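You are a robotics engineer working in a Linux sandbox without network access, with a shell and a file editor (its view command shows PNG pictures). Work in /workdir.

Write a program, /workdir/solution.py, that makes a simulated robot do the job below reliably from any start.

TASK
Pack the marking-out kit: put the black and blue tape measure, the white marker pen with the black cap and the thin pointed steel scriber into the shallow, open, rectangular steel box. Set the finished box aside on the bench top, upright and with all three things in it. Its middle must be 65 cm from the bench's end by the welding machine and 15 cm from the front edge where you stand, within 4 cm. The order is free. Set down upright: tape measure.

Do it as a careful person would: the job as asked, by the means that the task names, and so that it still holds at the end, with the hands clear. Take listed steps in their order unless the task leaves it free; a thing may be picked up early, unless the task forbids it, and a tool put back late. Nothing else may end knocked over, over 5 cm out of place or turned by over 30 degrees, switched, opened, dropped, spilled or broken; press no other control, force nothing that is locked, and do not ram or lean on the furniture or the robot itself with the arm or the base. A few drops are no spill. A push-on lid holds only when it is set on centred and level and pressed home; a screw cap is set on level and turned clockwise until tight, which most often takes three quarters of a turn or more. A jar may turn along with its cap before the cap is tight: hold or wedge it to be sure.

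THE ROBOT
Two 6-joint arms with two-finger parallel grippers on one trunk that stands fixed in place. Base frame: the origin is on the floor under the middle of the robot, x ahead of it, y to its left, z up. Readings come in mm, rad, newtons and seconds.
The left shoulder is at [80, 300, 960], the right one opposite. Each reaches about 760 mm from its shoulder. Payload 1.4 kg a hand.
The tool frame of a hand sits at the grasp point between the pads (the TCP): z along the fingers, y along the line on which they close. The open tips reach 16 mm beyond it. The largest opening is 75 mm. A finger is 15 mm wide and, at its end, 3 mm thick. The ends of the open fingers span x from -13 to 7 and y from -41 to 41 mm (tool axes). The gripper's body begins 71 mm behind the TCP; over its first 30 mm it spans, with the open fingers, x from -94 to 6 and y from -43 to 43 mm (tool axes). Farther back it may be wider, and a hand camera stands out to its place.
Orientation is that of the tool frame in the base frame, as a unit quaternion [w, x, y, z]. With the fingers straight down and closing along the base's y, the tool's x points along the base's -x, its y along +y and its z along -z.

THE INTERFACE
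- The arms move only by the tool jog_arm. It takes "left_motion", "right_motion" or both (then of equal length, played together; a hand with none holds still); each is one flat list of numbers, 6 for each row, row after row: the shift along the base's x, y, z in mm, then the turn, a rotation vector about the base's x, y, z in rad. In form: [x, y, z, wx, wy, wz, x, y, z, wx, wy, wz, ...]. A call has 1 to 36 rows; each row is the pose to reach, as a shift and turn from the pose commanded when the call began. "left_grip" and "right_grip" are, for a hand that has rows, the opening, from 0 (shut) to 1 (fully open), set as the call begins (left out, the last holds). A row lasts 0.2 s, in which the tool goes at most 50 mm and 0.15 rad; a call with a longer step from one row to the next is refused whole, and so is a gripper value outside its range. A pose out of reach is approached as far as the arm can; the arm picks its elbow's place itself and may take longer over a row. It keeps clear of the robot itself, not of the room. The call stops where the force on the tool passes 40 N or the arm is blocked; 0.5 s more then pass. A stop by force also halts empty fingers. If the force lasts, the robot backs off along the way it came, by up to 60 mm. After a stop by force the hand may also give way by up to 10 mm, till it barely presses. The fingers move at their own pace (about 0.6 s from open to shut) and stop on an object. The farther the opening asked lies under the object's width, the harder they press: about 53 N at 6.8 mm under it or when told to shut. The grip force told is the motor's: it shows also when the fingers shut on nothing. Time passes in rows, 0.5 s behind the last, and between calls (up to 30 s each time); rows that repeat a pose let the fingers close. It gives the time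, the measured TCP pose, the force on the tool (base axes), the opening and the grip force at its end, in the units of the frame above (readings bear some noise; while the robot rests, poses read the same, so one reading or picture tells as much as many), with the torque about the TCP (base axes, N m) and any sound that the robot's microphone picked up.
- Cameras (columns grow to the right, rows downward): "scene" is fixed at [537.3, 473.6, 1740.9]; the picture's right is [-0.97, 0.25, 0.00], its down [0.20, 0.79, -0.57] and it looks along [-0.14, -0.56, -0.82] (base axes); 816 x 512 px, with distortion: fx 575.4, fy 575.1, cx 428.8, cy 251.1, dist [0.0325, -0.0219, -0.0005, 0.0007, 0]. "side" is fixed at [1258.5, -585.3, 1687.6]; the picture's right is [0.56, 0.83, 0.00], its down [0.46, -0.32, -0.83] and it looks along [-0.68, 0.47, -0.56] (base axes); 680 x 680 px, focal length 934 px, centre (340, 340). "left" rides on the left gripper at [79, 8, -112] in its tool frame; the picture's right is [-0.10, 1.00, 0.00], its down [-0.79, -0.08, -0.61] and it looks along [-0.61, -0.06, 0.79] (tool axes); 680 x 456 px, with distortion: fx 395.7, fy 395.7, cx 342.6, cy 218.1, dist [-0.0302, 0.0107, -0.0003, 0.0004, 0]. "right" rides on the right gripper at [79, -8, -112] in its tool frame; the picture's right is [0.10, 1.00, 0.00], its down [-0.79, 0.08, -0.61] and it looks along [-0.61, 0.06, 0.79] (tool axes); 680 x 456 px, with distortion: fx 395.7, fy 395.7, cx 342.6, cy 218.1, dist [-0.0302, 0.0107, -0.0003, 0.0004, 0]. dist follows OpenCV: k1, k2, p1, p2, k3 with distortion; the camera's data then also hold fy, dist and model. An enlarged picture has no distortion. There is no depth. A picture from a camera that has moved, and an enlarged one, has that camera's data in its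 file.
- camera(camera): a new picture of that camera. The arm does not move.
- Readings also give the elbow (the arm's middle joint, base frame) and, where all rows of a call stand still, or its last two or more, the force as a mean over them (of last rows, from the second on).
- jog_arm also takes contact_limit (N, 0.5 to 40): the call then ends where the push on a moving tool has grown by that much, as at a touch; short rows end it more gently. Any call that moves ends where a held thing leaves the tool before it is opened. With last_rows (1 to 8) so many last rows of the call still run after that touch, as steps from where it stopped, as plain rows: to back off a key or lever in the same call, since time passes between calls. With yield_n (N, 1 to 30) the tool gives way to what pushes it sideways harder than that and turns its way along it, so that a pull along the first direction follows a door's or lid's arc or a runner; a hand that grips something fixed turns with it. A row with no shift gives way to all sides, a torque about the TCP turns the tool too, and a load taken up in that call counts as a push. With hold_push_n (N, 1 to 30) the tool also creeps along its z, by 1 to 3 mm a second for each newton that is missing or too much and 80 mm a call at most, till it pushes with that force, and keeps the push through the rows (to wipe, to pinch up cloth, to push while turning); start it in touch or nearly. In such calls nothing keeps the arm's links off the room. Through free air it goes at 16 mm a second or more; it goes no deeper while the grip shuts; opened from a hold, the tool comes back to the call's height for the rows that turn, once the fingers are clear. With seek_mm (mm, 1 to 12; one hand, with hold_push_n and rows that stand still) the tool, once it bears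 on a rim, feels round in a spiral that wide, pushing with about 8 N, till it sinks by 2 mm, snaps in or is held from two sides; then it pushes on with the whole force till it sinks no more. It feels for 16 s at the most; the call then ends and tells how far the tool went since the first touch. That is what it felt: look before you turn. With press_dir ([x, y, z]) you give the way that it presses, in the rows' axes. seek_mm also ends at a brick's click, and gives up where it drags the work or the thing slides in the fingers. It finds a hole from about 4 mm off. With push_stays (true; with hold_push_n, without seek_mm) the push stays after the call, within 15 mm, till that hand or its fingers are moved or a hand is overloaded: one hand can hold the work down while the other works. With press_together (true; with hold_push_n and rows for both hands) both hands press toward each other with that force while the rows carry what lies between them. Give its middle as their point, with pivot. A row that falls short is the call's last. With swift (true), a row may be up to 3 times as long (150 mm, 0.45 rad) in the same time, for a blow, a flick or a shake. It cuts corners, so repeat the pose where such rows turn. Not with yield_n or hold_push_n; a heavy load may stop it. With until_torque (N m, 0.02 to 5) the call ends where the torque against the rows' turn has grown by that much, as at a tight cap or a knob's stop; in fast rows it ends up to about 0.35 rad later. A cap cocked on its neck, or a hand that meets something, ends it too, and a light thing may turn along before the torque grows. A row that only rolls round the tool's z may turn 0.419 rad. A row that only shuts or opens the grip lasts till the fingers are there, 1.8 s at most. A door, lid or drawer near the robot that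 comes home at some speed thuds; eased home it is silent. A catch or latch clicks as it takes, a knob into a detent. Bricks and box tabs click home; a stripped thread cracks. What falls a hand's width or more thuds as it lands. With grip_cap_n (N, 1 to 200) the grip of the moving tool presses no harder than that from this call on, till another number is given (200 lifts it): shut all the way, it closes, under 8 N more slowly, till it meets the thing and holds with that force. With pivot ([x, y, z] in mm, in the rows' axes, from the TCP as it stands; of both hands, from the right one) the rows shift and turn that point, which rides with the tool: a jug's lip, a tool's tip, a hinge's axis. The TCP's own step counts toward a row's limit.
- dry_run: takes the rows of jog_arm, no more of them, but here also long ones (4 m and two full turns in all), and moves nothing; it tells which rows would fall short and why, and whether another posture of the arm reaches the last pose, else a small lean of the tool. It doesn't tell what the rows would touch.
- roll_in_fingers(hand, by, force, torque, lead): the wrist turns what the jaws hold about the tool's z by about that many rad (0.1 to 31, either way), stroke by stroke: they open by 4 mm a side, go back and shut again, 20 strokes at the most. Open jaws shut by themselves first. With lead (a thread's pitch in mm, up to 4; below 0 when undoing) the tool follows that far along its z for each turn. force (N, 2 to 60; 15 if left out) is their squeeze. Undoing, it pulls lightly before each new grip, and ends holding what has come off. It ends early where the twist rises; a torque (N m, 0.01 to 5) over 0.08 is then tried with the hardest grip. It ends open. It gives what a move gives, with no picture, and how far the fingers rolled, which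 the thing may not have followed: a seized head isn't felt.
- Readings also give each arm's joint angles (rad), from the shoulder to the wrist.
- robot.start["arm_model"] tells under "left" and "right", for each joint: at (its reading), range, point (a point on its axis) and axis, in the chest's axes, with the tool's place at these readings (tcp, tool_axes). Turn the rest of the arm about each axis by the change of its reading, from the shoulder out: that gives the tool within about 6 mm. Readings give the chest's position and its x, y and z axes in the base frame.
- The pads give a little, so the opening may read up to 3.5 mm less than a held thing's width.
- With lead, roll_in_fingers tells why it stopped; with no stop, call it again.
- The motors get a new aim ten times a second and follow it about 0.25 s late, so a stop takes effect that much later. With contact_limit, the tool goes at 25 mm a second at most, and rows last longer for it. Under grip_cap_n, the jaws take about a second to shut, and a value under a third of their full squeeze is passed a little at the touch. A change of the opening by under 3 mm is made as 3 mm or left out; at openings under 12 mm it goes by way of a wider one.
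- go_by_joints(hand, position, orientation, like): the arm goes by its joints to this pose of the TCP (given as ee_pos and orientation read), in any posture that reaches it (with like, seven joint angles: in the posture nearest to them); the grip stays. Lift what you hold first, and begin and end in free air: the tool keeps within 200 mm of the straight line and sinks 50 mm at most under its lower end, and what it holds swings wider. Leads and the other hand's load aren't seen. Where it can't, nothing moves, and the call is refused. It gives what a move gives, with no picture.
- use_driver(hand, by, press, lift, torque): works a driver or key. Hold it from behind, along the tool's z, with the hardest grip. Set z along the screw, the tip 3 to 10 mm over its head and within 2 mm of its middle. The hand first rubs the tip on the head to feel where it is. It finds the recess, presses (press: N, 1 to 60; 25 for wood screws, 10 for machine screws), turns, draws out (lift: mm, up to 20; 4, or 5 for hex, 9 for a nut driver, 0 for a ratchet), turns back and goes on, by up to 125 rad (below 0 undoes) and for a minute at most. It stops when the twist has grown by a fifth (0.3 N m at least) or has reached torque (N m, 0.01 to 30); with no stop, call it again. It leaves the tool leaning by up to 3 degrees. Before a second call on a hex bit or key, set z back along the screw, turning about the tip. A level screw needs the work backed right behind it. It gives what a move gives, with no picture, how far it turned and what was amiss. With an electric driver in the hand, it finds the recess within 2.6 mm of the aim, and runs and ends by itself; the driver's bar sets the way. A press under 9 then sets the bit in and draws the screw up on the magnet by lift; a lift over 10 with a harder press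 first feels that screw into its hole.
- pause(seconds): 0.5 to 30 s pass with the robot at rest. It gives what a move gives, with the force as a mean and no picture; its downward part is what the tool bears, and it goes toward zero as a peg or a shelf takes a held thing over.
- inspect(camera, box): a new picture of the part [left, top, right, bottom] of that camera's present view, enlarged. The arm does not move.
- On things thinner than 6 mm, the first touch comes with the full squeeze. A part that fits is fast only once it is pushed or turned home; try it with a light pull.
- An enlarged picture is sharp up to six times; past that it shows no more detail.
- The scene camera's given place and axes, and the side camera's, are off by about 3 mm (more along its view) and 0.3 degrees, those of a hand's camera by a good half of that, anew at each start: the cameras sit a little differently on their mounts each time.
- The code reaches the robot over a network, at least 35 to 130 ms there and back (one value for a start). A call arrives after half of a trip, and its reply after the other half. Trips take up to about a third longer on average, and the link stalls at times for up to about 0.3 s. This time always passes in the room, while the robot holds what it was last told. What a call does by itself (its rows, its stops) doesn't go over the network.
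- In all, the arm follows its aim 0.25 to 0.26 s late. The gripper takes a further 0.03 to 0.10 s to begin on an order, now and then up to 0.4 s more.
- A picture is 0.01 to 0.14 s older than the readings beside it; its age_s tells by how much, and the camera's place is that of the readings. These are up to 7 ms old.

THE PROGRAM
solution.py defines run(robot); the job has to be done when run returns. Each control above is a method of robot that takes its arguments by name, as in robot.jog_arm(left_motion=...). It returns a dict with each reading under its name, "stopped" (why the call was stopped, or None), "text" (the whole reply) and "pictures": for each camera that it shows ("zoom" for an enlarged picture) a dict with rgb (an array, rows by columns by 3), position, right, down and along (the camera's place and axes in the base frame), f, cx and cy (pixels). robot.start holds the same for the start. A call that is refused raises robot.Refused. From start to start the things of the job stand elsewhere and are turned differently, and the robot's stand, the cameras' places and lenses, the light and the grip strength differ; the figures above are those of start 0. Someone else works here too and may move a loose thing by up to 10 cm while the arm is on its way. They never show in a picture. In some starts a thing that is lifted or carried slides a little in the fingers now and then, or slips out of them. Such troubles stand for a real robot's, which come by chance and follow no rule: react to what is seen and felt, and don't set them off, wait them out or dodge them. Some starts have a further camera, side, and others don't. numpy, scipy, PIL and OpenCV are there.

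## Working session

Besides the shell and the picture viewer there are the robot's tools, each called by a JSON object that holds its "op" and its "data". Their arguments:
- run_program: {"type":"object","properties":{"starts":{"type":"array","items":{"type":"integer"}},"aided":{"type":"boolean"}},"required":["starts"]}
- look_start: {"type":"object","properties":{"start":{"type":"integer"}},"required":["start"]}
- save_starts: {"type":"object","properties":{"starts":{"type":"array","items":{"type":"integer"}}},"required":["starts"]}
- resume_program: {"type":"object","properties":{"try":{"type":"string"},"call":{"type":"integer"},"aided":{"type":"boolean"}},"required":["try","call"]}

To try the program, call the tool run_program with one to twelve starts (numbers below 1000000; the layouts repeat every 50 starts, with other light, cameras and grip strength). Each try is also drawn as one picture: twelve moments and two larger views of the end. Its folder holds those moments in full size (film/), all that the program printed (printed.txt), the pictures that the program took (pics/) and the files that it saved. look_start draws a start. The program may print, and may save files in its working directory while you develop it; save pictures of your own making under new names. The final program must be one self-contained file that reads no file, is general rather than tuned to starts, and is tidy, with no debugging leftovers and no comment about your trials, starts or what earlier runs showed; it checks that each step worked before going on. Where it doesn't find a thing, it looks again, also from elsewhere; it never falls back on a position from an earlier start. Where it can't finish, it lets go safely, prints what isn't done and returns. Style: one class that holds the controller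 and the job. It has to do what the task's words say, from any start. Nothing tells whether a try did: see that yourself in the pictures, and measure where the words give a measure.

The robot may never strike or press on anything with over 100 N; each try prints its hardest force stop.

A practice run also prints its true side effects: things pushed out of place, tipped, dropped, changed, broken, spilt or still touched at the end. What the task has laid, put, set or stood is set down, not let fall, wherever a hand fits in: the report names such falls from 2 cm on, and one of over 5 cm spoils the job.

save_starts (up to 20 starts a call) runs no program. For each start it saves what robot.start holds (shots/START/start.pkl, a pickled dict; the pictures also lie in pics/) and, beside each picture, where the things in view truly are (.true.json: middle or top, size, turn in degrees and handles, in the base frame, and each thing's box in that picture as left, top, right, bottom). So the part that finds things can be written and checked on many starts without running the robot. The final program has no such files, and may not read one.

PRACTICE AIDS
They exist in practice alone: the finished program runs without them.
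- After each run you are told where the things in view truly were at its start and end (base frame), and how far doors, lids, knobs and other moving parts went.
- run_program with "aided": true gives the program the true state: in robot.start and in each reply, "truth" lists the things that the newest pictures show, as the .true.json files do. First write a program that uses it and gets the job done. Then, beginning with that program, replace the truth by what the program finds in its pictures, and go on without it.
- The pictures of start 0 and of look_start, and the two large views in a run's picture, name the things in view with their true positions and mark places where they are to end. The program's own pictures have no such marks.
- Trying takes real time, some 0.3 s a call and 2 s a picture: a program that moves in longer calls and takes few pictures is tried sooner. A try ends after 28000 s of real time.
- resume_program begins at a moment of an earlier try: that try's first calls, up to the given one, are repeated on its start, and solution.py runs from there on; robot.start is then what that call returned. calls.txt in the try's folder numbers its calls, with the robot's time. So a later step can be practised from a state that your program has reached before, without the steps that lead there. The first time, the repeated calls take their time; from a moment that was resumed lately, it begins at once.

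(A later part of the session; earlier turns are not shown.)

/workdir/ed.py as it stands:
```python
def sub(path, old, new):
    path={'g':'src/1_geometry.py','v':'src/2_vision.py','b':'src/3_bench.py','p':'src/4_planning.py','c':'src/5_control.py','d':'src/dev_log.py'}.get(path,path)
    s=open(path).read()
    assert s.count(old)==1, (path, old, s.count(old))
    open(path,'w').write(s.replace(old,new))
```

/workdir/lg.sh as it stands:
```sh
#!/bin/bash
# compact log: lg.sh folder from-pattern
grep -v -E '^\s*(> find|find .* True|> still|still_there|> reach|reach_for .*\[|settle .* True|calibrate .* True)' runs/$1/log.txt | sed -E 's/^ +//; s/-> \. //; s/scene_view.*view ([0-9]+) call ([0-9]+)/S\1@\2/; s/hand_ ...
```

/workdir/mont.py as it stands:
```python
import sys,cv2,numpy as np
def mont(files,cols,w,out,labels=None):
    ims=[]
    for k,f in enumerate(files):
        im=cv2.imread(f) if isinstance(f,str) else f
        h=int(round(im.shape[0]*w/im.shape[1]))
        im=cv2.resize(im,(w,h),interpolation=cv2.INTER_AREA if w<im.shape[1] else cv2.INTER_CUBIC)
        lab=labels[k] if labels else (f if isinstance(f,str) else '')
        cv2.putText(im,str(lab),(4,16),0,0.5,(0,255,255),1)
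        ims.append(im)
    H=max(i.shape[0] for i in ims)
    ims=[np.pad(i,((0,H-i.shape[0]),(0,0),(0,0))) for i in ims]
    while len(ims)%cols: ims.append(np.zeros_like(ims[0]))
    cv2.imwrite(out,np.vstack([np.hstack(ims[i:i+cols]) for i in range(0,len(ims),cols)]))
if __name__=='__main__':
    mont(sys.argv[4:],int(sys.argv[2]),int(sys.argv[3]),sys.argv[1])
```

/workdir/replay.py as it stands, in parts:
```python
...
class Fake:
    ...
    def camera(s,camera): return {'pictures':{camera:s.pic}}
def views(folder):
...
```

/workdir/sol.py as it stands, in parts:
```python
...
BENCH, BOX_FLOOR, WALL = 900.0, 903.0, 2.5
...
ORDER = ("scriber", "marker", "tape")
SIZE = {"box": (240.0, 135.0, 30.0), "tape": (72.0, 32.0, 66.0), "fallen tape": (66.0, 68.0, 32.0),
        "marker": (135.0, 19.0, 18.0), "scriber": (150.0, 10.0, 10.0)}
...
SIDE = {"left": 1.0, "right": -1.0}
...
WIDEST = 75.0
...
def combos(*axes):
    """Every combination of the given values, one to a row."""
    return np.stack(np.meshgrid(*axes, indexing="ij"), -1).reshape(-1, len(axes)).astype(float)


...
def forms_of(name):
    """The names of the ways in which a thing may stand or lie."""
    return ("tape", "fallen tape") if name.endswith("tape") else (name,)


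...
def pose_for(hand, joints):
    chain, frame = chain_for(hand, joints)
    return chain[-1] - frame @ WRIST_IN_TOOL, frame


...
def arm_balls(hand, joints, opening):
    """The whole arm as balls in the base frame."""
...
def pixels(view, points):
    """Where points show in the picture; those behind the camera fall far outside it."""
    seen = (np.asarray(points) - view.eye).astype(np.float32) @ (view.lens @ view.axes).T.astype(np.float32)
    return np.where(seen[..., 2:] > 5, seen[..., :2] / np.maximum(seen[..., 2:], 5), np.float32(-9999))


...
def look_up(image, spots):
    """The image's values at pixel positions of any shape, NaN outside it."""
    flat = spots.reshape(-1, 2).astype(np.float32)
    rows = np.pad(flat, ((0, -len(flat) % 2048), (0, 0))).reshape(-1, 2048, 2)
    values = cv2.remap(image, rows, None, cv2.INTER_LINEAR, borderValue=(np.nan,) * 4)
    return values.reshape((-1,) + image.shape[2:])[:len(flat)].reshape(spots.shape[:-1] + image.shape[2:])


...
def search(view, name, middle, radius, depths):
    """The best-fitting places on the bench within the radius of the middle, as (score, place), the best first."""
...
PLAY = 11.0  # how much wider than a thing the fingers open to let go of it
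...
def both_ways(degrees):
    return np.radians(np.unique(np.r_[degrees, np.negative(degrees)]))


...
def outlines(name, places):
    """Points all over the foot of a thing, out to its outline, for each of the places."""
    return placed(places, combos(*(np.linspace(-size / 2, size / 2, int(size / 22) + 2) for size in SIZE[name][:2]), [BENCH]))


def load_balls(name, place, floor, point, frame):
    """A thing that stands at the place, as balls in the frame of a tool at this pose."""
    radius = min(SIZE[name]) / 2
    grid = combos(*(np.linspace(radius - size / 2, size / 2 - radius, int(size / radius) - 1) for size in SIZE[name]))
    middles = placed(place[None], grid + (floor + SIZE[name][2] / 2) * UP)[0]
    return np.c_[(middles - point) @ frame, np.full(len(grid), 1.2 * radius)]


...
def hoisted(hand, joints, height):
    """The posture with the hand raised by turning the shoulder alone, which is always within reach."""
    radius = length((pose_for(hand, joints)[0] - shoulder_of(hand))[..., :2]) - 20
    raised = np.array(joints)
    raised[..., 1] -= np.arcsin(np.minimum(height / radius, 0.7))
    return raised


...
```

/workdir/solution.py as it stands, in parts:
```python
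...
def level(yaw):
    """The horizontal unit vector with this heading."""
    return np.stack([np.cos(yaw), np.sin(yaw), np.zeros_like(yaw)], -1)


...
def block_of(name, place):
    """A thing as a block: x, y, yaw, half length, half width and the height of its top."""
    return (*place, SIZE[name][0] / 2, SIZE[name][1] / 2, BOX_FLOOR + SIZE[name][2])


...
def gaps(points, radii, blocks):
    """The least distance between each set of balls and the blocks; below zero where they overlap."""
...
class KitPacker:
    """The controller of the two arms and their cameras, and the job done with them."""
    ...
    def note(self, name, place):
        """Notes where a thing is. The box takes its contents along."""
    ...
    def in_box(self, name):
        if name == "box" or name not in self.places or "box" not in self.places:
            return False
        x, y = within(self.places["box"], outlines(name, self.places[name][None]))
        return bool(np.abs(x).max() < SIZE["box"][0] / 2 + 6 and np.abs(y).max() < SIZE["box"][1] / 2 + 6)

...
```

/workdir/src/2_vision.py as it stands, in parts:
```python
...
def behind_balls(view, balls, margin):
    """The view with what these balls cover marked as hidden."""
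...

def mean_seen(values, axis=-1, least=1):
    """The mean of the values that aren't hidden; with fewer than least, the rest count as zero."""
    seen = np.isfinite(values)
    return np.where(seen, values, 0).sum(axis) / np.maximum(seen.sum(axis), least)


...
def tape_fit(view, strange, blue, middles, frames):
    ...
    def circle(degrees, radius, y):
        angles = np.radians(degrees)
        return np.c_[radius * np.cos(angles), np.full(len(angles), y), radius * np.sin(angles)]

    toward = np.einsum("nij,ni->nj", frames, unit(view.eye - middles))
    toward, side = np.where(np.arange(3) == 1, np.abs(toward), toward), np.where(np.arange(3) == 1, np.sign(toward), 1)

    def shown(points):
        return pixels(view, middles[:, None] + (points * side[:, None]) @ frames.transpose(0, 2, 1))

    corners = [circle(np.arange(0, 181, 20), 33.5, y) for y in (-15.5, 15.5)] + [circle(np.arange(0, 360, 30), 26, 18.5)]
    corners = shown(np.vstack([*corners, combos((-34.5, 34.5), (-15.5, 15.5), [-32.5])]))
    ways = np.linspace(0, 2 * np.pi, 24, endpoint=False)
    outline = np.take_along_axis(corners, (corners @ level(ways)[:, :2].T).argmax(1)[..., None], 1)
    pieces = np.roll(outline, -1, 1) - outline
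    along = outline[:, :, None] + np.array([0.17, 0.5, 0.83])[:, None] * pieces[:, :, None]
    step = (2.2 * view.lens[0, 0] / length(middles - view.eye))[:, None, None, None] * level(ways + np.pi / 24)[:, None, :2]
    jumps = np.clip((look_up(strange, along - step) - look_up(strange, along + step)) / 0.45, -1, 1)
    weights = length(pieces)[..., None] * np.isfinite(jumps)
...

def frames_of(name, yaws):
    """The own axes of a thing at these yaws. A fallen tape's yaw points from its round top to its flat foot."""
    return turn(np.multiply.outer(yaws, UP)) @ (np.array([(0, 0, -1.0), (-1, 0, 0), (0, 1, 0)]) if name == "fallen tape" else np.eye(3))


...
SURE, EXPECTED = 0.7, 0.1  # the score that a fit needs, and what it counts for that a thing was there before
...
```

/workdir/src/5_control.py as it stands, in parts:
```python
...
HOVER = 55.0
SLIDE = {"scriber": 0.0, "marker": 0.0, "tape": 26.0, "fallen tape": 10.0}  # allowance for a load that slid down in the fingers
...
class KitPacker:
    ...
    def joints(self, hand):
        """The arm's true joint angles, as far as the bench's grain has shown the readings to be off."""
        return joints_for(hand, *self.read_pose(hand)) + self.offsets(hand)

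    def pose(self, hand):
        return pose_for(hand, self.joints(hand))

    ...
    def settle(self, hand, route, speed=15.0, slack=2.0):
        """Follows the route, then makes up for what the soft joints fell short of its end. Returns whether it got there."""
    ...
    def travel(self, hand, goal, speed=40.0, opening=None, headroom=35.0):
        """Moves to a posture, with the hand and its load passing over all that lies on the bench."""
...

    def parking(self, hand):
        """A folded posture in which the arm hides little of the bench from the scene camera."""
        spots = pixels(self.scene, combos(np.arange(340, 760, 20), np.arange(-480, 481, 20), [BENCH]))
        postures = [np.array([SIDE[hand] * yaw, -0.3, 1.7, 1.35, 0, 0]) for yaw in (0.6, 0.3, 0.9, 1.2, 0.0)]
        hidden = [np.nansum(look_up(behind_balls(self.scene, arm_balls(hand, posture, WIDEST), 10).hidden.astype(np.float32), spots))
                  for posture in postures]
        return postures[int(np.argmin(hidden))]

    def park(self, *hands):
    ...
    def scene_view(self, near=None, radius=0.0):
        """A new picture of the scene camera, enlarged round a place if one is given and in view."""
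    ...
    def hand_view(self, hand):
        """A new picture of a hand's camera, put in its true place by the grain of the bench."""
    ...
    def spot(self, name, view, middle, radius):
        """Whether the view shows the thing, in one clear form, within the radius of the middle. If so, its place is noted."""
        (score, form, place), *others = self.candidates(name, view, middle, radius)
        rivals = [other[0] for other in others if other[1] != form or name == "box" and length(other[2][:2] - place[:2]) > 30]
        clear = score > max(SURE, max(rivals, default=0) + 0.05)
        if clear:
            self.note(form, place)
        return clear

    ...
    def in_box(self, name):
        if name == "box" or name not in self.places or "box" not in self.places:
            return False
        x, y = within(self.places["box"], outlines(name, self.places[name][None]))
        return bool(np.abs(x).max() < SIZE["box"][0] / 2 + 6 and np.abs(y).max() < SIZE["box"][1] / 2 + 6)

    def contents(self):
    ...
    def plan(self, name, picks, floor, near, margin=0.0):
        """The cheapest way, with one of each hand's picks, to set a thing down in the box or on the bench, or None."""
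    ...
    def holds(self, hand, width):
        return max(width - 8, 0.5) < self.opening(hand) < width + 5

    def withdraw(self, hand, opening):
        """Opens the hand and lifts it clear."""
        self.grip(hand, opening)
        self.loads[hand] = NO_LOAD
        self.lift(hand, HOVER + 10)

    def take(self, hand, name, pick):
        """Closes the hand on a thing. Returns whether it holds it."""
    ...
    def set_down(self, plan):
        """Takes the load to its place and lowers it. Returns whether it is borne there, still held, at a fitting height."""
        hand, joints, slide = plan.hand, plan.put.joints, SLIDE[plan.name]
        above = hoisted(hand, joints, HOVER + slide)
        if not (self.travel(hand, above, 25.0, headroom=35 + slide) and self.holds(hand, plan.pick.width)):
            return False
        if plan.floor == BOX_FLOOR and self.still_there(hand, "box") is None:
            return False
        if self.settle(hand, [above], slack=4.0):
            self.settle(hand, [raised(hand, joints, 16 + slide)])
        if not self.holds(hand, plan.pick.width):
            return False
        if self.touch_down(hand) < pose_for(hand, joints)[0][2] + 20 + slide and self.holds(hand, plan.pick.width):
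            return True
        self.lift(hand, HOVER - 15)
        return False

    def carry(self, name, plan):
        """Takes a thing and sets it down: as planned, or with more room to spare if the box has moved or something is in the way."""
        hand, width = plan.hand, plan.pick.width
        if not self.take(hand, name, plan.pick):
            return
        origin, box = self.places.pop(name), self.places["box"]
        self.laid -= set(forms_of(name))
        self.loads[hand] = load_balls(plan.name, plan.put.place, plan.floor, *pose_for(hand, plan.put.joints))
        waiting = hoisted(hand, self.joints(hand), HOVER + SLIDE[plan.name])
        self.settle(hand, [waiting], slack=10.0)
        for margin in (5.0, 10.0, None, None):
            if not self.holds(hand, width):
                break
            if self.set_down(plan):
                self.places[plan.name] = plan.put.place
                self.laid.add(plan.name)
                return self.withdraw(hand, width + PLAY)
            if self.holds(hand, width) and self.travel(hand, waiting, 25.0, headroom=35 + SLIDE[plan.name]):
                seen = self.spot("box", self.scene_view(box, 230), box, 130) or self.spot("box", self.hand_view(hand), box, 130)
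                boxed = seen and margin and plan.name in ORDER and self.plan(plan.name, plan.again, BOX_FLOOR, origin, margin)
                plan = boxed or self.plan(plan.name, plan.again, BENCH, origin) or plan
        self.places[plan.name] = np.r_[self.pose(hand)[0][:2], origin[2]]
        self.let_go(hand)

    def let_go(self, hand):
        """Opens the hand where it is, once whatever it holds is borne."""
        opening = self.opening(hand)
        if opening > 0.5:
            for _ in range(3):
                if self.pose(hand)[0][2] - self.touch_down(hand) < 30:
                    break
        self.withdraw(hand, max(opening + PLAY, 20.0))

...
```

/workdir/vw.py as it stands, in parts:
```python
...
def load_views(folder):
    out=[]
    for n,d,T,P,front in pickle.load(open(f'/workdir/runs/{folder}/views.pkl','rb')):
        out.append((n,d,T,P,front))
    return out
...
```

```bash
cd /workdir && cat > vis.py <<'EOF'
import sol,re,glob
from vw import *
def shown(hidden,v,name,place):
    return np.nan_to_num(1 - look_up(hidden.astype(np.float32), pixels(v, outlines(name, place[None])))).mean()
R=[]
for p in sorted(glob.glob('runs/02[0-2]*/views.pkl')):
    f=p.split('/')[1]; V=load_views(f); k=None; L=open(f'runs/{f}/log.txt').read().split('\n')
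    for i,l in enumerate(L):
        m=re.search(r'_view .*view (\d+) call',l)
        if m: k=int(m[1])
        m=re.search(r'candidates (\w+) .*-> \. ([\d.]+)(f?) .*?(\[[^\]]*\]) err (\[.*?\])',l)
        if m and float(m[2])>0.7:
            name=('fallen ' if m[3] else '')+m[1]; place=np.array(eval(m[4])); err=np.hypot(*eval(m[5])[:2]); d=V[k][1]
            v=SimpleNamespace(eye=d['eye'],axes=d['axes'],lens=d['lens'])
            R.append((name,shown(cv2.imdecode(d['hidden'],0),v,name,place),err,float(m[2]),f[:3]+f[9:]+':%d'%k,V[k][0][0]))
for name in SIZE:
    r=[x for x in R if x[0]==name]
    if not r: continue
    good=np.array([x[1] for x in r if x[2]<25]); print(name,len(good),np.percentile(good,[0,1,5,25]).round(2),'low',[(x[4],x[5],round(x[1],2)) for x in r if x[2]<25 and x[1]<0.7][:12]); print('   bad',[(x[4],x[5],round(x[1],2),round(x[2]),x[3]) for x in r if x[2]>=25][:20])
EOF
python3 vis.py | sed 's/np.float[0-9]*//g'
```

```text
box 510 [0.57 0.7  0.93 1.  ] low [('021240:33', 's', (0.57)), ('022240:36', 's', (0.62)), ('022244:12', 's', (0.69)), ('022244:28', 's', (0.7)), ('022244:35', 's', (0.7)), ('022244:53', 's', (0.7))]
   bad [('021230:50', 's', (0.44), 114, 0.73), ('021240:46', 's', (0.19), 53, 0.77), ('021240:49', 's', (0.1), 72, 0.76), ('021240:52', 's', (0.2), 53, 0.77), ('021240:53', 's', (0.13), 72, 0.76), ('022240:55', 's', (0.14), 55, 0.78), ('022240:58', 's', (0.1), 54, 0.91)]
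tape 312 [1. 1. 1. 1.] low []
   bad []
marker 267 [0.19 0.79 1.   1.  ] low [('022229:22', 's', (0.19)), ('022229:22', 's', (0.19))]
   bad [('021229:35', 's', (1.0), 36, 0.89), ('022247:21', 's', (0.75), 37, 0.96)]
scriber 182 [0.   0.   0.62 1.  ] low [('022229:27', 's', (0.0)), ('022229:27', 's', (0.0)), ('022230:26', 's', (0.0)), ('022230:26', 's', (0.0)), ('022237:25', 's', (0.0)), ('022242:26', 's', (0.0)), ('022242:26', 's', (0.0)), ('022243:26', 's', (0.62)), ('022245:26', 's', (0.62)), ('022245:26', 's', (0.62)), ('022247:26', 's', (0.62)), ('022247:26', 's', (0.62))]
   bad [('020224:17', 's', (1.0), 760, 0.74), ('020224:19', 's', (1.0), 759, 0.74), ('021237:17', 's', (1.0), 441, 0.77), ('021237:19', 's', (1.0), 445, 0.77), ('021237:26', 's', (1.0), 436, 0.78), ('021237:33', 's', (1.0), 434, 0.78), ('021237:40', 's', (1.0), 434, 0.74), ('021237:47', 's', (1.0), 434, 0.74), ('021237:61', 's', (1.0), 449, 0.73), ('021237:68', 's', (1.0), 435, 0.76), ('021237:75', 's', (1.0), 437, 0.79), ('021237:82', 's', (1.0), 446, 0.77), ('021237:89', 's', (1.0), 435, 0.77), ('021237:100', 's', (1.0), 438, 0.79), ('021237:108', 's', (1.0), 493, 0.72), ('021237:120', 's', (1.0), 430, 0.78), ('021237:125', 's', (1.0), 428, 0.76), ('021237:130', 's', (1.0), 430, 0.78), ('021237:137', 's', (1.0), 427, 0.77), ('021237:142', 's', (1.0), 427, 0.75)]
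```

```bash
cd /workdir && python3 sm.py '01[5-9]*' '02*' > /tmp/all.txt; python3 - <<'EOF'
import re,collections
C=collections.Counter(); T=collections.Counter()
for l in open('/tmp/all.txt'):
    for m in re.finditer(r' [SM]~?([+-]\d+)(?:\(\d+\))?~?([+-]\d+)',l): C[int(m[2])]+=1
    for m in re.finditer(r' T~?([+-]\d+)',l): T[int(m[1])]+=1
print(sorted(C.items())); print(sorted(T.items()))
EOF
grep -E '\+(1[0-9]|2[0-9])' /tmp/all.txt | cut -c1-200
```

```text
[(-7, 1), (-6, 1), (-4, 4), (-3, 9), (-2, 14), (-1, 20), (0, 21), (1, 22), (2, 15), (3, 10), (4, 7), (5, 7), (6, 5), (7, 4), (8, 5), (9, 4), (10, 4), (17, 1), (18, 1)]
[(-6, 1), (-3, 1), (-2, 2), (-1, 8), (0, 8), (1, 10), (2, 9), (3, 9), (4, 11), (5, 5), (6, 2), (7, 3), (8, 3), (9, 2), (10, 1), (13, 1), (15, 1), (16, 1), (31, 1), (36, 1)]
016 110   S-5-4 M[gone][noreach] M-5+1(8) T+10 B [-3, -5] cal 18/20 ['calls 159']
016 111   S+4+10(8) M+7+9(9) T-1 B [3, 5] cal 12/21 ['calls 175']
017 156   S-0+5 M-2-0 T+13 B [5, -4] cal 18/23 ['calls 172']
017 161   S+6+17 M+6+5 T~ T-1 B S+7(9)+7 [-1, -6] cal 23/34 ['calls 242']
017 175   S+5+3 M[STOP]~[noreach] M~[noreach] M[STOP]~~[noreach] M[STOP]~[noreach] M~[noreach] M~[noreach] M~[noreach] M[STOP]~[noreach] M[STOP]~[noreach] M~[noreach] M~[noreach] T-1 B M~~[noreach] M[
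018 167   S-1-3 M-4+10 T-3 B [-3, -9] cal 19/23 ['calls 167']
018 183   S+11+18[STOP] S+9+3 M+0-0 T[slip]~ T+9 B [-5, -9] cal 24/29 ['calls 237']
019 210   S-1+1 M-4-2 T+15 B [-9, -13] cal 21/23 ['calls 165']
019 211   S+4+6 M+4+10 T+0 B [3, -7] cal 20/23 ['calls 162']
020 219   S+0+5 M-2+0 T+16 B [-5, -17] cal 23/23 ['calls 150']
021 236   S+1+10 M-3-2 T+2 B [-2, -3] cal 20/23 ['calls 164']
022 240   S+0[gone][nodown]+1 S[gone][noreach] M-1[gone][nodown][gone][nodown]~+18 T+1 B [-1, -5] cal 29/35 ['calls 232']
```

```bash
cd /workdir && rm -rf src_bak4 && cp -r src src_bak4 && python3 - <<'EOF'
from ed import sub
sub('c','''    def parking(self, hand):
        """A folded posture in which the arm hides little of the bench from the scene camera."""
        spots = pixels(self.scene, combos(np.arange(340, 760, 20), np.arange(-480, 481, 20), [BENCH]))
        postures = [np.array([SIDE[hand] * yaw, -0.3, 1.7, 1.35, 0, 0]) for yaw in (0.6, 0.3, 0.9, 1.2, 0.0)]
        hidden = [np.nansum(look_up(behind_balls(self.scene, arm_balls(hand, posture, WIDEST), 10).hidden.astype(np.float32), spots))
                  for posture in postures]
        return postures[int(np.argmin(hidden))]
''','''    def least_hiding(self, hand, postures, points):
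        """The first of the postures in which the arm hides the fewest of the points from the scene camera."""
        return max(postures, key=lambda posture: shown(behind_balls(self.scene, arm_balls(hand, posture, WIDEST), 10), points))

    def parking(self, hand):
        """A folded posture in which the arm hides little of the bench."""
        postures = [np.array([SIDE[hand] * yaw, -0.3, 1.7, 1.35, 0, 0]) for yaw in (0.6, 0.3, 0.9, 1.2, 0.0)]
        return self.least_hiding(hand, postures, combos(np.arange(340, 760, 20), np.arange(-480, 481, 20), [BENCH]))

    def swung_aside(self, hand, joints, place):
        """The posture turned about the arm's base, with the hand still over the bench, so that it hides little round the place."""
        postures = hoisted(hand, joints, 40.0) + np.outer(sorted(both_ways(range(0, 61, 10)), key=abs), np.eye(6)[0])
        x, y, _ = pose_for(hand, postures)[0].T
        good = (x > self.front + 40) & (y * SIDE[hand] > -120) & (np.abs(y) < 580)
        around = combos(*[np.arange(-160, 161, 20)] * 2, [BENCH]) + place * [1, 1, 0]
        return self.least_hiding(hand, [postures[0], *postures[good]], around)
''')
sub('v','''def mean_seen(''','''def shown(view, points):
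    """The share of the points that are in the picture and not hidden."""
    return float((look_up(view.hidden.astype(np.float32), pixels(view, points)) < 0.5).mean())


def mean_seen(''')
sub('v','''    def shown(points):
        return pixels(view, middles''','''    def spots(points):
        return pixels(view, middles''')
import re
s=open('src/2_vision.py').read()
a=s.index('    corners = [circle('); b=s.index('def frames_of')
s=s[:a]+s[a:b].replace('shown(','spots(')+s[b:]
open('src/2_vision.py','w').write(s)
sub('c','''        """Whether the view shows the thing, in one clear form, within the radius of the middle. If so, its place is noted."""''',
'''        """Whether the view shows most of the thing, in one clear form, within the radius of the middle. If so, its place is noted."""''')
sub('c','''        clear = score > max(SURE, max(rivals, default=0) + 0.05)
''','''        clear = score > max(SURE, max(rivals, default=0) + 0.05) and shown(view, outlines(form, place[None])) > 0.5
''')
sub('c','''        return bool(np.abs(x).max() < SIZE["box"][0] / 2 + 6 and np.abs(y).max() < SIZE["box"][1] / 2 + 6)
''','''        long, wide, _ = SIZE["box"]
        return bool(np.abs(x).max() < long / 2 + 6 and np.abs(y).max() < wide / 2 + 6 and np.ptp(y) < wide - WALL)
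''')
sub('c','''pose_for(hand, joints)[0][2] + 20 + slide and''','''pose_for(hand, joints)[0][2] + self.leeway + 3 + slide and''')
sub('c','''            if self.holds(hand, width) and self.travel(hand, waiting, 25.0, headroom=35 + SLIDE[plan.name]):
                seen = self.spot("box", self.scene_view(box, 230), box, 130) or self.spot("box", self.hand_view(hand), box, 130)
''','''            aside = self.swung_aside(hand, waiting, box)
            if self.holds(hand, width) and self.travel(hand, aside, 25.0, headroom=35 + SLIDE[plan.name]):
                seen = self.spot("box", self.scene_view(box, 230), box, 130) or self.spot("box", self.hand_view(hand), box, 130)
''')
EOF
./build.sh; sed -n 78,110p src/5_control.py; cat dev.sh build.sh
```

```text
            there = miss < slack and np.abs(self.joints(hand) - route[0]).max() < 0.01 * slack
            if there or length(self.readings[hand + "_ft_force"]) > 22:
                break
        return miss < slack + 5

    def touch_down(self, hand):
        """Sinks gently till the hand bears on something. Returns the height of the hand then."""
        self.jog(hand, np.zeros((22, 6)), hold_push_n=4, press_dir=[0, 0, -1])
        return self.pose(hand)[0][2]

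    def grip(self, hand, opening):
        return self.jog(hand, np.zeros((5, 6)), opening)

    def lift(self, hand, height):
        return self.settle(hand, [hoisted(hand, self.joints(hand), height)], slack=10.0)

    def travel(self, hand, goal, speed=40.0, opening=None, headroom=35.0):
        """Moves to a posture, with the hand and its load passing over all that lies on the bench."""
        start, blocks = self.joints(hand), self.obstacles()
        lows = np.vstack([(0, 0, 16, 0), self.loads[hand]])
        for height in (0, 15, 30, 50, 80, 120, 170):
            route = [hoisted(hand, start, height), hoisted(hand, goal, height), goal]
            points, frames = pose_for(hand, np.linspace(*route[:2], 25))
            middles = points[:, None] + lows[:, :3] @ frames.transpose(0, 2, 1)
            room = np.minimum(hand_gaps(hand, points, frames, opening or self.opening(hand), blocks), gaps(middles, lows[:, 3], blocks))
            if room.min() > 12 and (middles[..., 2] - lows[:, 3]).min() > BENCH + headroom:
                break
        return self.follow(hand, route, speed, opening=opening)

    def least_hiding(self, hand, postures, points):
        """The first of the postures in which the arm hides the fewest of the points from the scene camera."""
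        return max(postures, key=lambda posture: shown(behind_balls(self.scene, arm_balls(hand, posture, WIDEST), 10), points))

#!/bin/bash
cd /workdir; ./build.sh; cat sol.py src/dev_log.py > solution.py; python3 -c "import solution"
#!/bin/bash
cd /workdir; cat src/[1-9]_*.py > sol.py
```

```bash
cd /workdir && python3 - <<'EOF'
from ed import sub
s=open('src/5_control.py').read()
a=s.index('    def carry(self'); b=s.index('    def let_go(')
new='''    def carry(self, name, plan):
        """Takes a thing and sets it down: as planned, or with more room to spare if the box has moved or something is in the way."""
        hand, width, headroom = plan.hand, plan.pick.width, 35 + SLIDE[plan.name]
        if not self.take(hand, name, plan.pick):
            return
        origin, box = self.places.pop(name), self.places["box"]
        self.laid -= set(forms_of(name))
        self.loads[hand] = load_balls(plan.name, plan.put.place, plan.floor, *pose_for(hand, plan.put.joints))
        waiting = hoisted(hand, self.joints(hand), HOVER + SLIDE[plan.name])
        self.settle(hand, [waiting], slack=10.0)
        for margin in (5.0, 10.0, None, None):
            if self.holds(hand, width) and self.set_down(plan):
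                self.places[plan.name] = plan.put.place
                self.laid.add(plan.name)
                return self.withdraw(hand, width + PLAY)
            if self.holds(hand, width) and self.travel(hand, self.swung_aside(hand, waiting, box), 25.0, headroom=headroom):
                seen = self.spot("box", self.scene_view(box, 230), box, 130) or self.spot("box", self.hand_view(hand), box, 130)
                boxed = seen and margin and plan.name in ORDER and self.plan(plan.name, plan.again, BOX_FLOOR, origin, margin)
                plan = boxed or self.plan(plan.name, plan.again, BENCH, origin) or plan
        if self.holds(hand, width):
            self.travel(hand, waiting, 25.0, headroom=headroom)
        self.places[plan.name] = np.r_[self.pose(hand)[0][:2], origin[2]]
        self.let_go(hand)

'''
open('src/5_control.py','w').write(s[:a]+new+s[b:])
EOF
./dev.sh
```

```text
(no output)
```

{"op": "run_program", "data": {"starts": [240,290,227,230], "aided": true}}

```text
start 240: the program ran to its end; ended at 465 s after 196 calls; force stops 0; side effects: none; picture: runs/023_start240/film.png
truly, at the start (base frame, mm): tape measure middle [484.0, -215.0, 933.0], turned -114.0 degrees; steel tray top [450.0, -20.0, 903.0], turned -90.0 degrees; scriber middle [501.0, 208.0, 905.0], turned -77.0 degrees; steel tray middle [450.0, -20.0, 915.0], turned -90.0 degrees; marker pen middle [588.0, 80.0, 909.0], turned -119.0 degrees; front strip on the welding bench top [500.0, -120.0, 900.0], turned -90.0 degrees
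truly, at the end (base frame, mm): tape measure middle [488.0, -281.0, 937.0], turned 179.0 degrees; steel tray top [496.0, -204.0, 903.0], turned -90.0 degrees; scriber middle [476.0, -170.0, 908.0], turned -106.0 degrees; steel tray middle [496.0, -204.0, 915.0], turned -90.0 degrees; marker pen middle [512.0, -178.0, 913.0], turned 74.0 degrees; front strip on the welding bench top [500.0, -120.0, 900.0], turned -90.0 degrees
The kit is packed and set aside.

start 290: the program ran to its end; ended at 473 s after 202 calls; force stops 0; side effects: none; picture: runs/023_start290/film.png
truly, at the start (base frame, mm): tape measure middle [484.0, -215.0, 933.0], turned -114.0 degrees; steel tray top [450.0, -20.0, 903.0], turned -90.0 degrees; scriber middle [501.0, 208.0, 905.0], turned -77.0 degrees; steel tray middle [450.0, -20.0, 915.0], turned -90.0 degrees; marker pen middle [588.0, 80.0, 909.0], turned -119.0 degrees; front strip on the welding bench top [500.0, -120.0, 900.0], turned -90.0 degrees
truly, at the end (base frame, mm): tape measure middle [501.0, -274.0, 937.0], turned -179.0 degrees; steel tray top [507.0, -194.0, 903.0], turned -90.0 degrees; scriber middle [490.0, -157.0, 908.0], turned -105.0 degrees; steel tray middle [507.0, -194.0, 915.0], turned -90.0 degrees; marker pen middle [526.0, -165.0, 913.0], turned 75.0 degrees; front strip on the welding bench top [500.0, -120.0, 900.0], turned -90.0 degrees
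The kit is packed and set aside.

start 227: the program ran to its end; ended at 469 s after 214 calls; force stops 0; side effects: none; picture: runs/023_start227/film.png
truly, at the start (base frame, mm): tape measure middle [523.0, -237.0, 933.0], turned 153.0 degrees; steel tray top [457.0, -50.0, 903.0], turned -79.0 degrees; scriber middle [526.0, 175.0, 905.0], turned -82.0 degrees; steel tray middle [457.0, -50.0, 915.0], turned -79.0 degrees; marker pen middle [610.0, 75.0, 909.0], turned 109.0 degrees; front strip on the welding bench top [500.0, -170.0, 900.0], turned -90.0 degrees
truly, at the end (base frame, mm): tape measure middle [511.0, -337.0, 937.0], turned -168.0 degrees; steel tray top [501.0, -259.0, 903.0], turned -77.0 degrees; scriber middle [469.0, -235.0, 908.0], turned -62.0 degrees; steel tray middle [501.0, -259.0, 915.0], turned -77.0 degrees; marker pen middle [517.0, -229.0, 913.0], turned 112.0 degrees; front strip on the welding bench top [500.0, -170.0, 900.0], turned -90.0 degrees
The kit is packed and set aside.

start 230: the program ran to its end; ended at 417 s after 177 calls; force stops 0; side effects: none; picture: runs/023_start230/film.png
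truly, at the start (base frame, mm): tape measure middle [555.0, -243.0, 933.0], turned 26.0 degrees; steel tray top [482.0, -70.0, 903.0], turned 172.0 degrees; scriber middle [424.0, 198.0, 905.0], turned -81.0 degrees; steel tray middle [482.0, -70.0, 915.0], turned 172.0 degrees; marker pen middle [601.0, 179.0, 909.0], turned -59.0 degrees; front strip on the welding bench top [500.0, -120.0, 900.0], turned -90.0 degrees
truly, at the end (base frame, mm): tape measure middle [418.0, -183.0, 937.0], turned 82.0 degrees; steel tray top [508.0, -188.0, 903.0], turned 172.0 degrees; scriber middle [534.0, -213.0, 908.0], turned -24.0 degrees; steel tray middle [508.0, -188.0, 915.0], turned 172.0 degrees; marker pen middle [538.0, -169.0, 913.0], turned -24.0 degrees; front strip on the welding bench top [500.0, -120.0, 900.0], turned -90.0 degrees
The kit is packed and set aside.
```

```bash
cd /workdir && python3 sm.py '023*'; ./lg.sh 023_start240 'pack scriber' 1100 | head -8; ./lg.sh 022_start248 'pack scriber' 900 | tail -12
```

```text
023 227   S-1+2 M-4-1 T-1 B B [-6, -8] cal 26/32 ['calls 214']
023 230   S-2-1 M-4-2 T+1 B [-1, 14] cal 23/33 ['calls 177']
023 240   S-1[gone][nodown]+0 M-2+7 T+3 B [-1, -5] cal 28/28 ['calls 196']
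023 290   S-3-1 M-4+1 T[slip]~ T+1 B [0, 8] cal 26/34 ['calls 202']
> pack scriber call 44|S28@46|c box r130 0.96 0.72 0.68 [457.6, -16.4, 1.6] err [8.0, 4.0, 1.0] z915|S29@47|c scriber r130 0.95 0.87 0.17 [507.3, 210.5, 5.0] err [6.0, 2.0, 1.0] z905|S30@48|c tape r130 1.07 1.07 0.57 rival 0.53 [494.0, -215.7, 1.1] err [10.0, -1.0, -1.0] z933|S31@49|c marker r130 1.02 0.65 0.35 [596.0, 83.1, 4.2] err [8.0, 3.0, -0.0] z909
plan scriber 903.00 [507.3, 210.5, 5.0] cost 0.9 left pick 0.1 tilt 10 ahead -10 open 42 put [434.6, 13.2, 4.5]
> carry scriber . call 49|Hl32@51|Hl33@53|refined scriber 0.83 [-1.8, -15.7, 0.3]|grip left 42.00 -> True F [-4.0, 0.6, -2.9] open 42.1 call 54|touch [2.92, -0.83, -1.25] F [5.2, -0.3, 6.2]|grip left 0.00 -> True F [-2.3, 0.5, 2.6] open 7.6 call 60|Hl34@64|refined box 0.55 [-3.0, 15.5, 1.6]|S35@65|refined box 0.45 [0.87, 2.11, -0.4]|set_down -> False |S36@67|c box r130 0.97 0.73 0.68 [453.6, -14.5, 1.6] err [4.0, 5.0, 1.0] z915
plan scriber 903.00 [507.3, 210.5, 5.0] 5.00 cost 4.1 left pick 0.1 tilt 10 ahead -10 open 42 put [430.5, 15.0, 4.5]|Hl37@69|refined box 0.49 [4.87, 3.68, 1.8]|S38@70|refined box 0.46 [-0.61, 0.68, 0.2]|touch [-1.31, 0.67, 0.46] F [3.5, -2.7, 4.6]|set_down -> True |grip left 21.00 -> True F [3.2, -3.1, 4.3] open 20.5 call 77|carry scriber -> None |S39@81|c box r130 0.96 0.69 0.58 [453.3, -14.5, 1.6] err [3.0, 5.0, 1.0] z915|Hl40@83|c scriber r70 0.62 0.42 0.41 [367.1, -28.0, 4.7] err [-60.0, -42.0, 16.0] z908|S41@85|c scriber r130 0.91 0.89 0.83 [429.5, 17.9, 4.4] err [2.0, 4.0, -0.0] z908|pack scriber -> True 
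> pack marker call 85|S42@86|c box r130 0.96 0.66 0.58 [453.4, -17.5, 1.6] err [3.0, 2.0, 1.0] z915|S43@87|c marker r130 1.02 0.65 0.39 [590.0, 87.7, 4.2] err [2.0, 8.0, 0.0] z909|S44@88|c tape r130 1.08 1.08 0.60 rival 0.55 [490.6, -213.1, 1.1] err [7.0, 2.0, -2.0] z933
plan marker 903.00 [590.0, 87.7, 4.2] cost 2.0 left pick 2.0 tilt -14 ahead -30 open 64 put [467.7, 12.8, 7.6]
> carry marker . call 88|Hl45@90|Hl46@92|refined marker 0.98 [-0.43, -2.04, 0.69]|grip left 64.00 -> True F [-2.8, 0.8, -0.6] open 63.7 call 93|touch [1.81, -0.11, -2.33] F [4.6, -3.4, 6.5]|grip left 0.00 -> True F [-3.6, 1.3, 0.0] open 15.9 call 100|Hl47@105|refined box 0.72 [-0.01, 0.3, -0.8]|touch [-2.86, -0.19, 6.55] F [7.4, -3.3, 6.0]|set_down -> True |grip left 30.00 -> True F [0.3, -0.2, 0.3] open 29.7 call 111|carry marker -> None |S48@115|c box r130 0.96 0.75 0.47 [452.3, -13.8, 1.6] err [2.0, 6.0, 1.0] z915|Hl49@117|c marker r70 1.07 0.78 0.33 [464.5, 10.4, 1.3] err [1.0, 3.0, 1.0] z913|pack marker -> True 
> pack tape call 117|S50@119|c box r130 0.96 0.74 0.57 [452.0, -13.8, 1.6] err [2.0, 6.0, 1.0] z915|S51@120|c tape r130 1.07 1.07 0.53f rival 0.53 [489.9, -212.8, 1.1] err [6.0, 2.0, -1.0] z933
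> carry marker . call 85|Hl41@87|Hl42@89|refined marker 0.83 [-6.59, -5.0, 0.69]|grip left 64.00 -> True F [2.1, -1.1, 0.7] open 63.5 call 90|touch [2.84, -1.61, -1.43] F [5.1, -4.8, 6.1]|grip left 0.00 -> True F [-3.5, 1.2, 2.5] open 15.6 call 98|Hl43@102|refined box 0.53 [-15.5, -2.2, 1.0]|S44@103|refined box 0.89 [-0.58, -0.33, -0.4]|touch [1.26, -1.76, 0.86] F [4.9, -5.0, 6.4]|set_down -> True |grip left 30.00 -> True F [2.1, -3.6, 5.0] open 30.4 call 108|carry marker -> None |S45@112|c box r130 1.02 1.02 0.71 [500.2, -105.9, 0.1] err [-2.0, -3.0, 0.0] z915|Hr46@114|c marker r70 1.03 0.85 0.35 [488.9, -93.5, 2.9] err [-4.0, -3.0, 0.0] z913|pack marker -> True 
> pack tape call 114|S47@116|c box r130 1.02 0.72 0.72 [501.6, -104.6, 0.1] err [-0.0, -2.0, 0.0] z915|S48@117|c tape r130 1.10 0.63 0.63f rival 0.63 [504.3, -266.1, 0.4] err [-5.0, -2.0, -6.0] z933
plan tape 903.00 [504.3, -266.1, 0.4] cost 0.1 right pick 0.0 tilt 10 ahead 0 open 75 put [443.3, -137.7, 0.1]
> carry tape . call 117|Hr49@119|Hr50@121|refined tape 0.83 [0.02, -2.54, 5.84]|grip right 75.00 -> True F [-5.1, -1.5, -2.1] open 74.9 call 122|grip right 0.00 -> True F [1.2, 0.0, 2.7] open 31.9 call 128|Hr51@132|refined box 0.12 [-8.5, -2.6, 7.2]|S52@133|refined box 0.92 [-0.6, -0.03, 0.0]|touch [-2.84, -1.71, 2.94] F [6.9, 4.0, 6.2]|set_down -> True |grip right 43.00 -> True F [4.1, 1.7, 2.2] open 42.9 call 139|carry tape -> None |S53@142|c box r130 1.02 1.02 0.72 [501.0, -104.6, 0.1] err [-1.0, -2.0, 0.0] z915|Hr54@144|c tape r70 0.90 0.90 0.64 rival 0.50 [438.1, -136.0, 3.2] err [-4.0, 1.0, -2.0] z937|pack tape -> True 
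> set_aside call 144|S55@146|c box r130 1.02 1.02 0.73 [501.0, -104.6, 0.0] err [-1.0, -2.0, -0.0] z915
> shift_box [507.8, -206.2] call 146|Hr56@148|Hr57@150|refined box 0.70 [-4.1, -2.29, 0.0]|grip right 32.00 -> True F [-5.5, -1.3, -3.1] open 32.3 call 151|grip right 0.00 -> True F [-1.9, 0.9, 0.8] open 2.7 call 158|grip right 32.00 -> True F [-0.8, 0.2, 0.5] open 31.9 call 161|shift_box [507.8, -206.2] -> True |S58@165|c box r130 1.03 1.02 0.66 [505.8, -207.2, 3.2] err [-3.0, -3.0, 0.0] z915|set_aside -> True 
> pack scriber call 165|S59@166|c box r130 1.03 1.02 0.66 [505.9, -207.2, 3.2] err [-3.0, -3.0, 0.0] z915|calibrate right -> False [-0.2, 1.6, -3.2, 4.7, -0.0, -0.6] scene [4.7, 1.4, -2.1, -0.3, 0.5, -0.3]|calibrate right -> False [-0.2, 1.6, -3.2, 4.7, -0.0, -0.6] scene [4.7, 1.4, -2.1, -0.3, 0.5, -0.3]|Hr60@168|c scriber r70 0.63 0.60 0.56 [535.3, -172.5, 2.9] err [-4.0, 10.0, -1.0] z908|S61@170|c scriber r130 0.41 0.39 0.39 [536.3, -182.0, 6.0] err [-3.0, 0.0, -1.0] z908|Hr62@172|c scriber r160 0.63 0.59 0.57 [538.0, -174.1, 2.9] err [-1.0, 8.0, -1.0] z908|Hr63@174|c scriber r160 0.63 0.60 0.52 [538.5, -171.5, 2.9] err [-1.0, 11.0, 0.0] z908|find scriber -> False |pack scriber -> False 
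> pack marker call 174|S64@176|c box r130 1.02 0.96 0.67 [506.5, -207.3, 3.2] err [-2.0, -3.0, 0.0] z915|Hr65@178|c marker r70 1.06 0.78 0.39 [493.9, -195.6, 2.9] err [-6.0, -5.0, -0.0] z913|pack marker -> True 
> pack tape call 178|S66@180|c box r130 1.03 1.02 0.66 [506.3, -206.9, 3.2] err [-3.0, -3.0, 0.0] z915|Hr67@182|c tape r70 0.86 0.85 0.62 rival 0.59 [445.0, -241.2, 3.2] err [-4.0, -2.0, 0.0] z937|pack tape -> True 
> set_aside call 182|S68@184|c box r130 1.03 1.02 0.66 [506.3, -207.0, 3.2] err [-3.0, -3.0, 0.0] z915|set_aside -> True 
END {'scriber': False, 'marker': True, 'tape': True, 'box': np.True_} calls 184|
```

```bash
cd /workdir && python3 vw.py 2 680 022_start248:60,61,62,63
```

```text
(no output)
```

View /workdir/v/a.png

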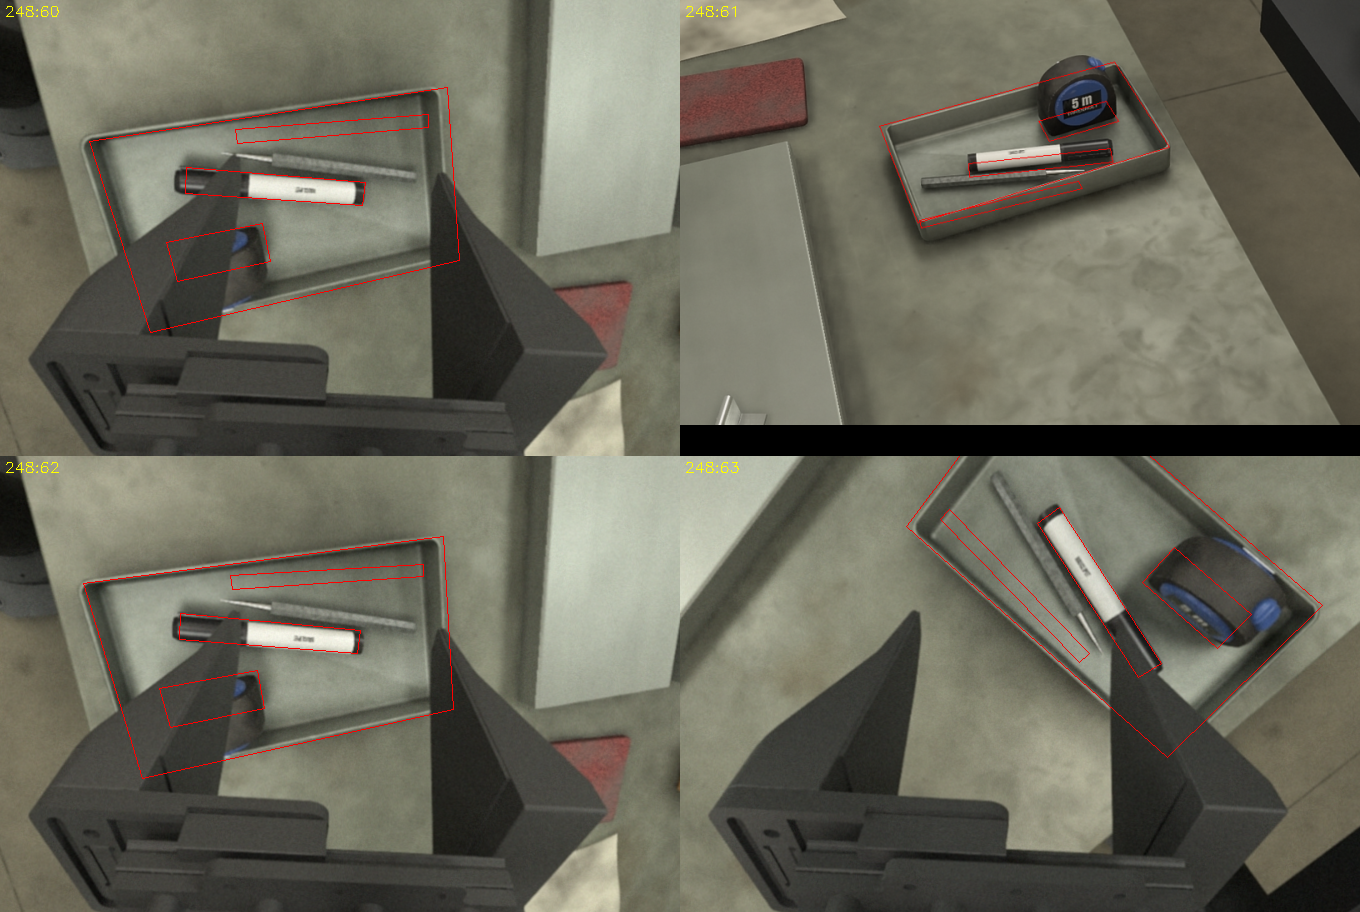

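```bash
cd /workdir && cat > src/dev_moved.py <<'EOF'

# ---- development: pretend that things were moved after they were seen
_choose=KitPacker.choose; _shift=KitPacker.shift_box; _seen=set()
def _nudge(self,name):
    rng=np.random.default_rng(int(abs(self.scene.eye[0])*1000)+len(_seen))
    for _ in range(50):
        p=self.places[name]+np.r_[level(rng.uniform(0,6.28))[:2]*rng.uniform(15,100),rng.normal(0,.15)]
        feet=outlines(name,p[None]); others=[block_of(n,q) for n,q in self.places.items() if n!=name and not(name=='box' and self.in_box(n))]
        if gaps(feet,0.0,others)[0]>10 and p[0]>self.front+50 and feet[...,0].max()<self.front+330:
            print('pretend',name,(p-self.places[name]).round(1)); self.note(name,p); return
def choose(self,name):
    if name not in _seen:
        _seen.add(name); _nudge(self,name)
    elif name+'box' not in _seen:
        _seen.add(name+'box'); _nudge(self,'box')
    return _choose(self,name)
def shift_box(self,target):
    if 'shift' not in _seen: _seen.add('shift'); _nudge(self,'box')
    return _shift(self,target)
KitPacker.choose=choose; KitPacker.shift_box=shift_box
EOF
./dev.sh; cat src/dev_moved.py >> solution.py; python3 -c "import solution"
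```

```text
(no output)
```

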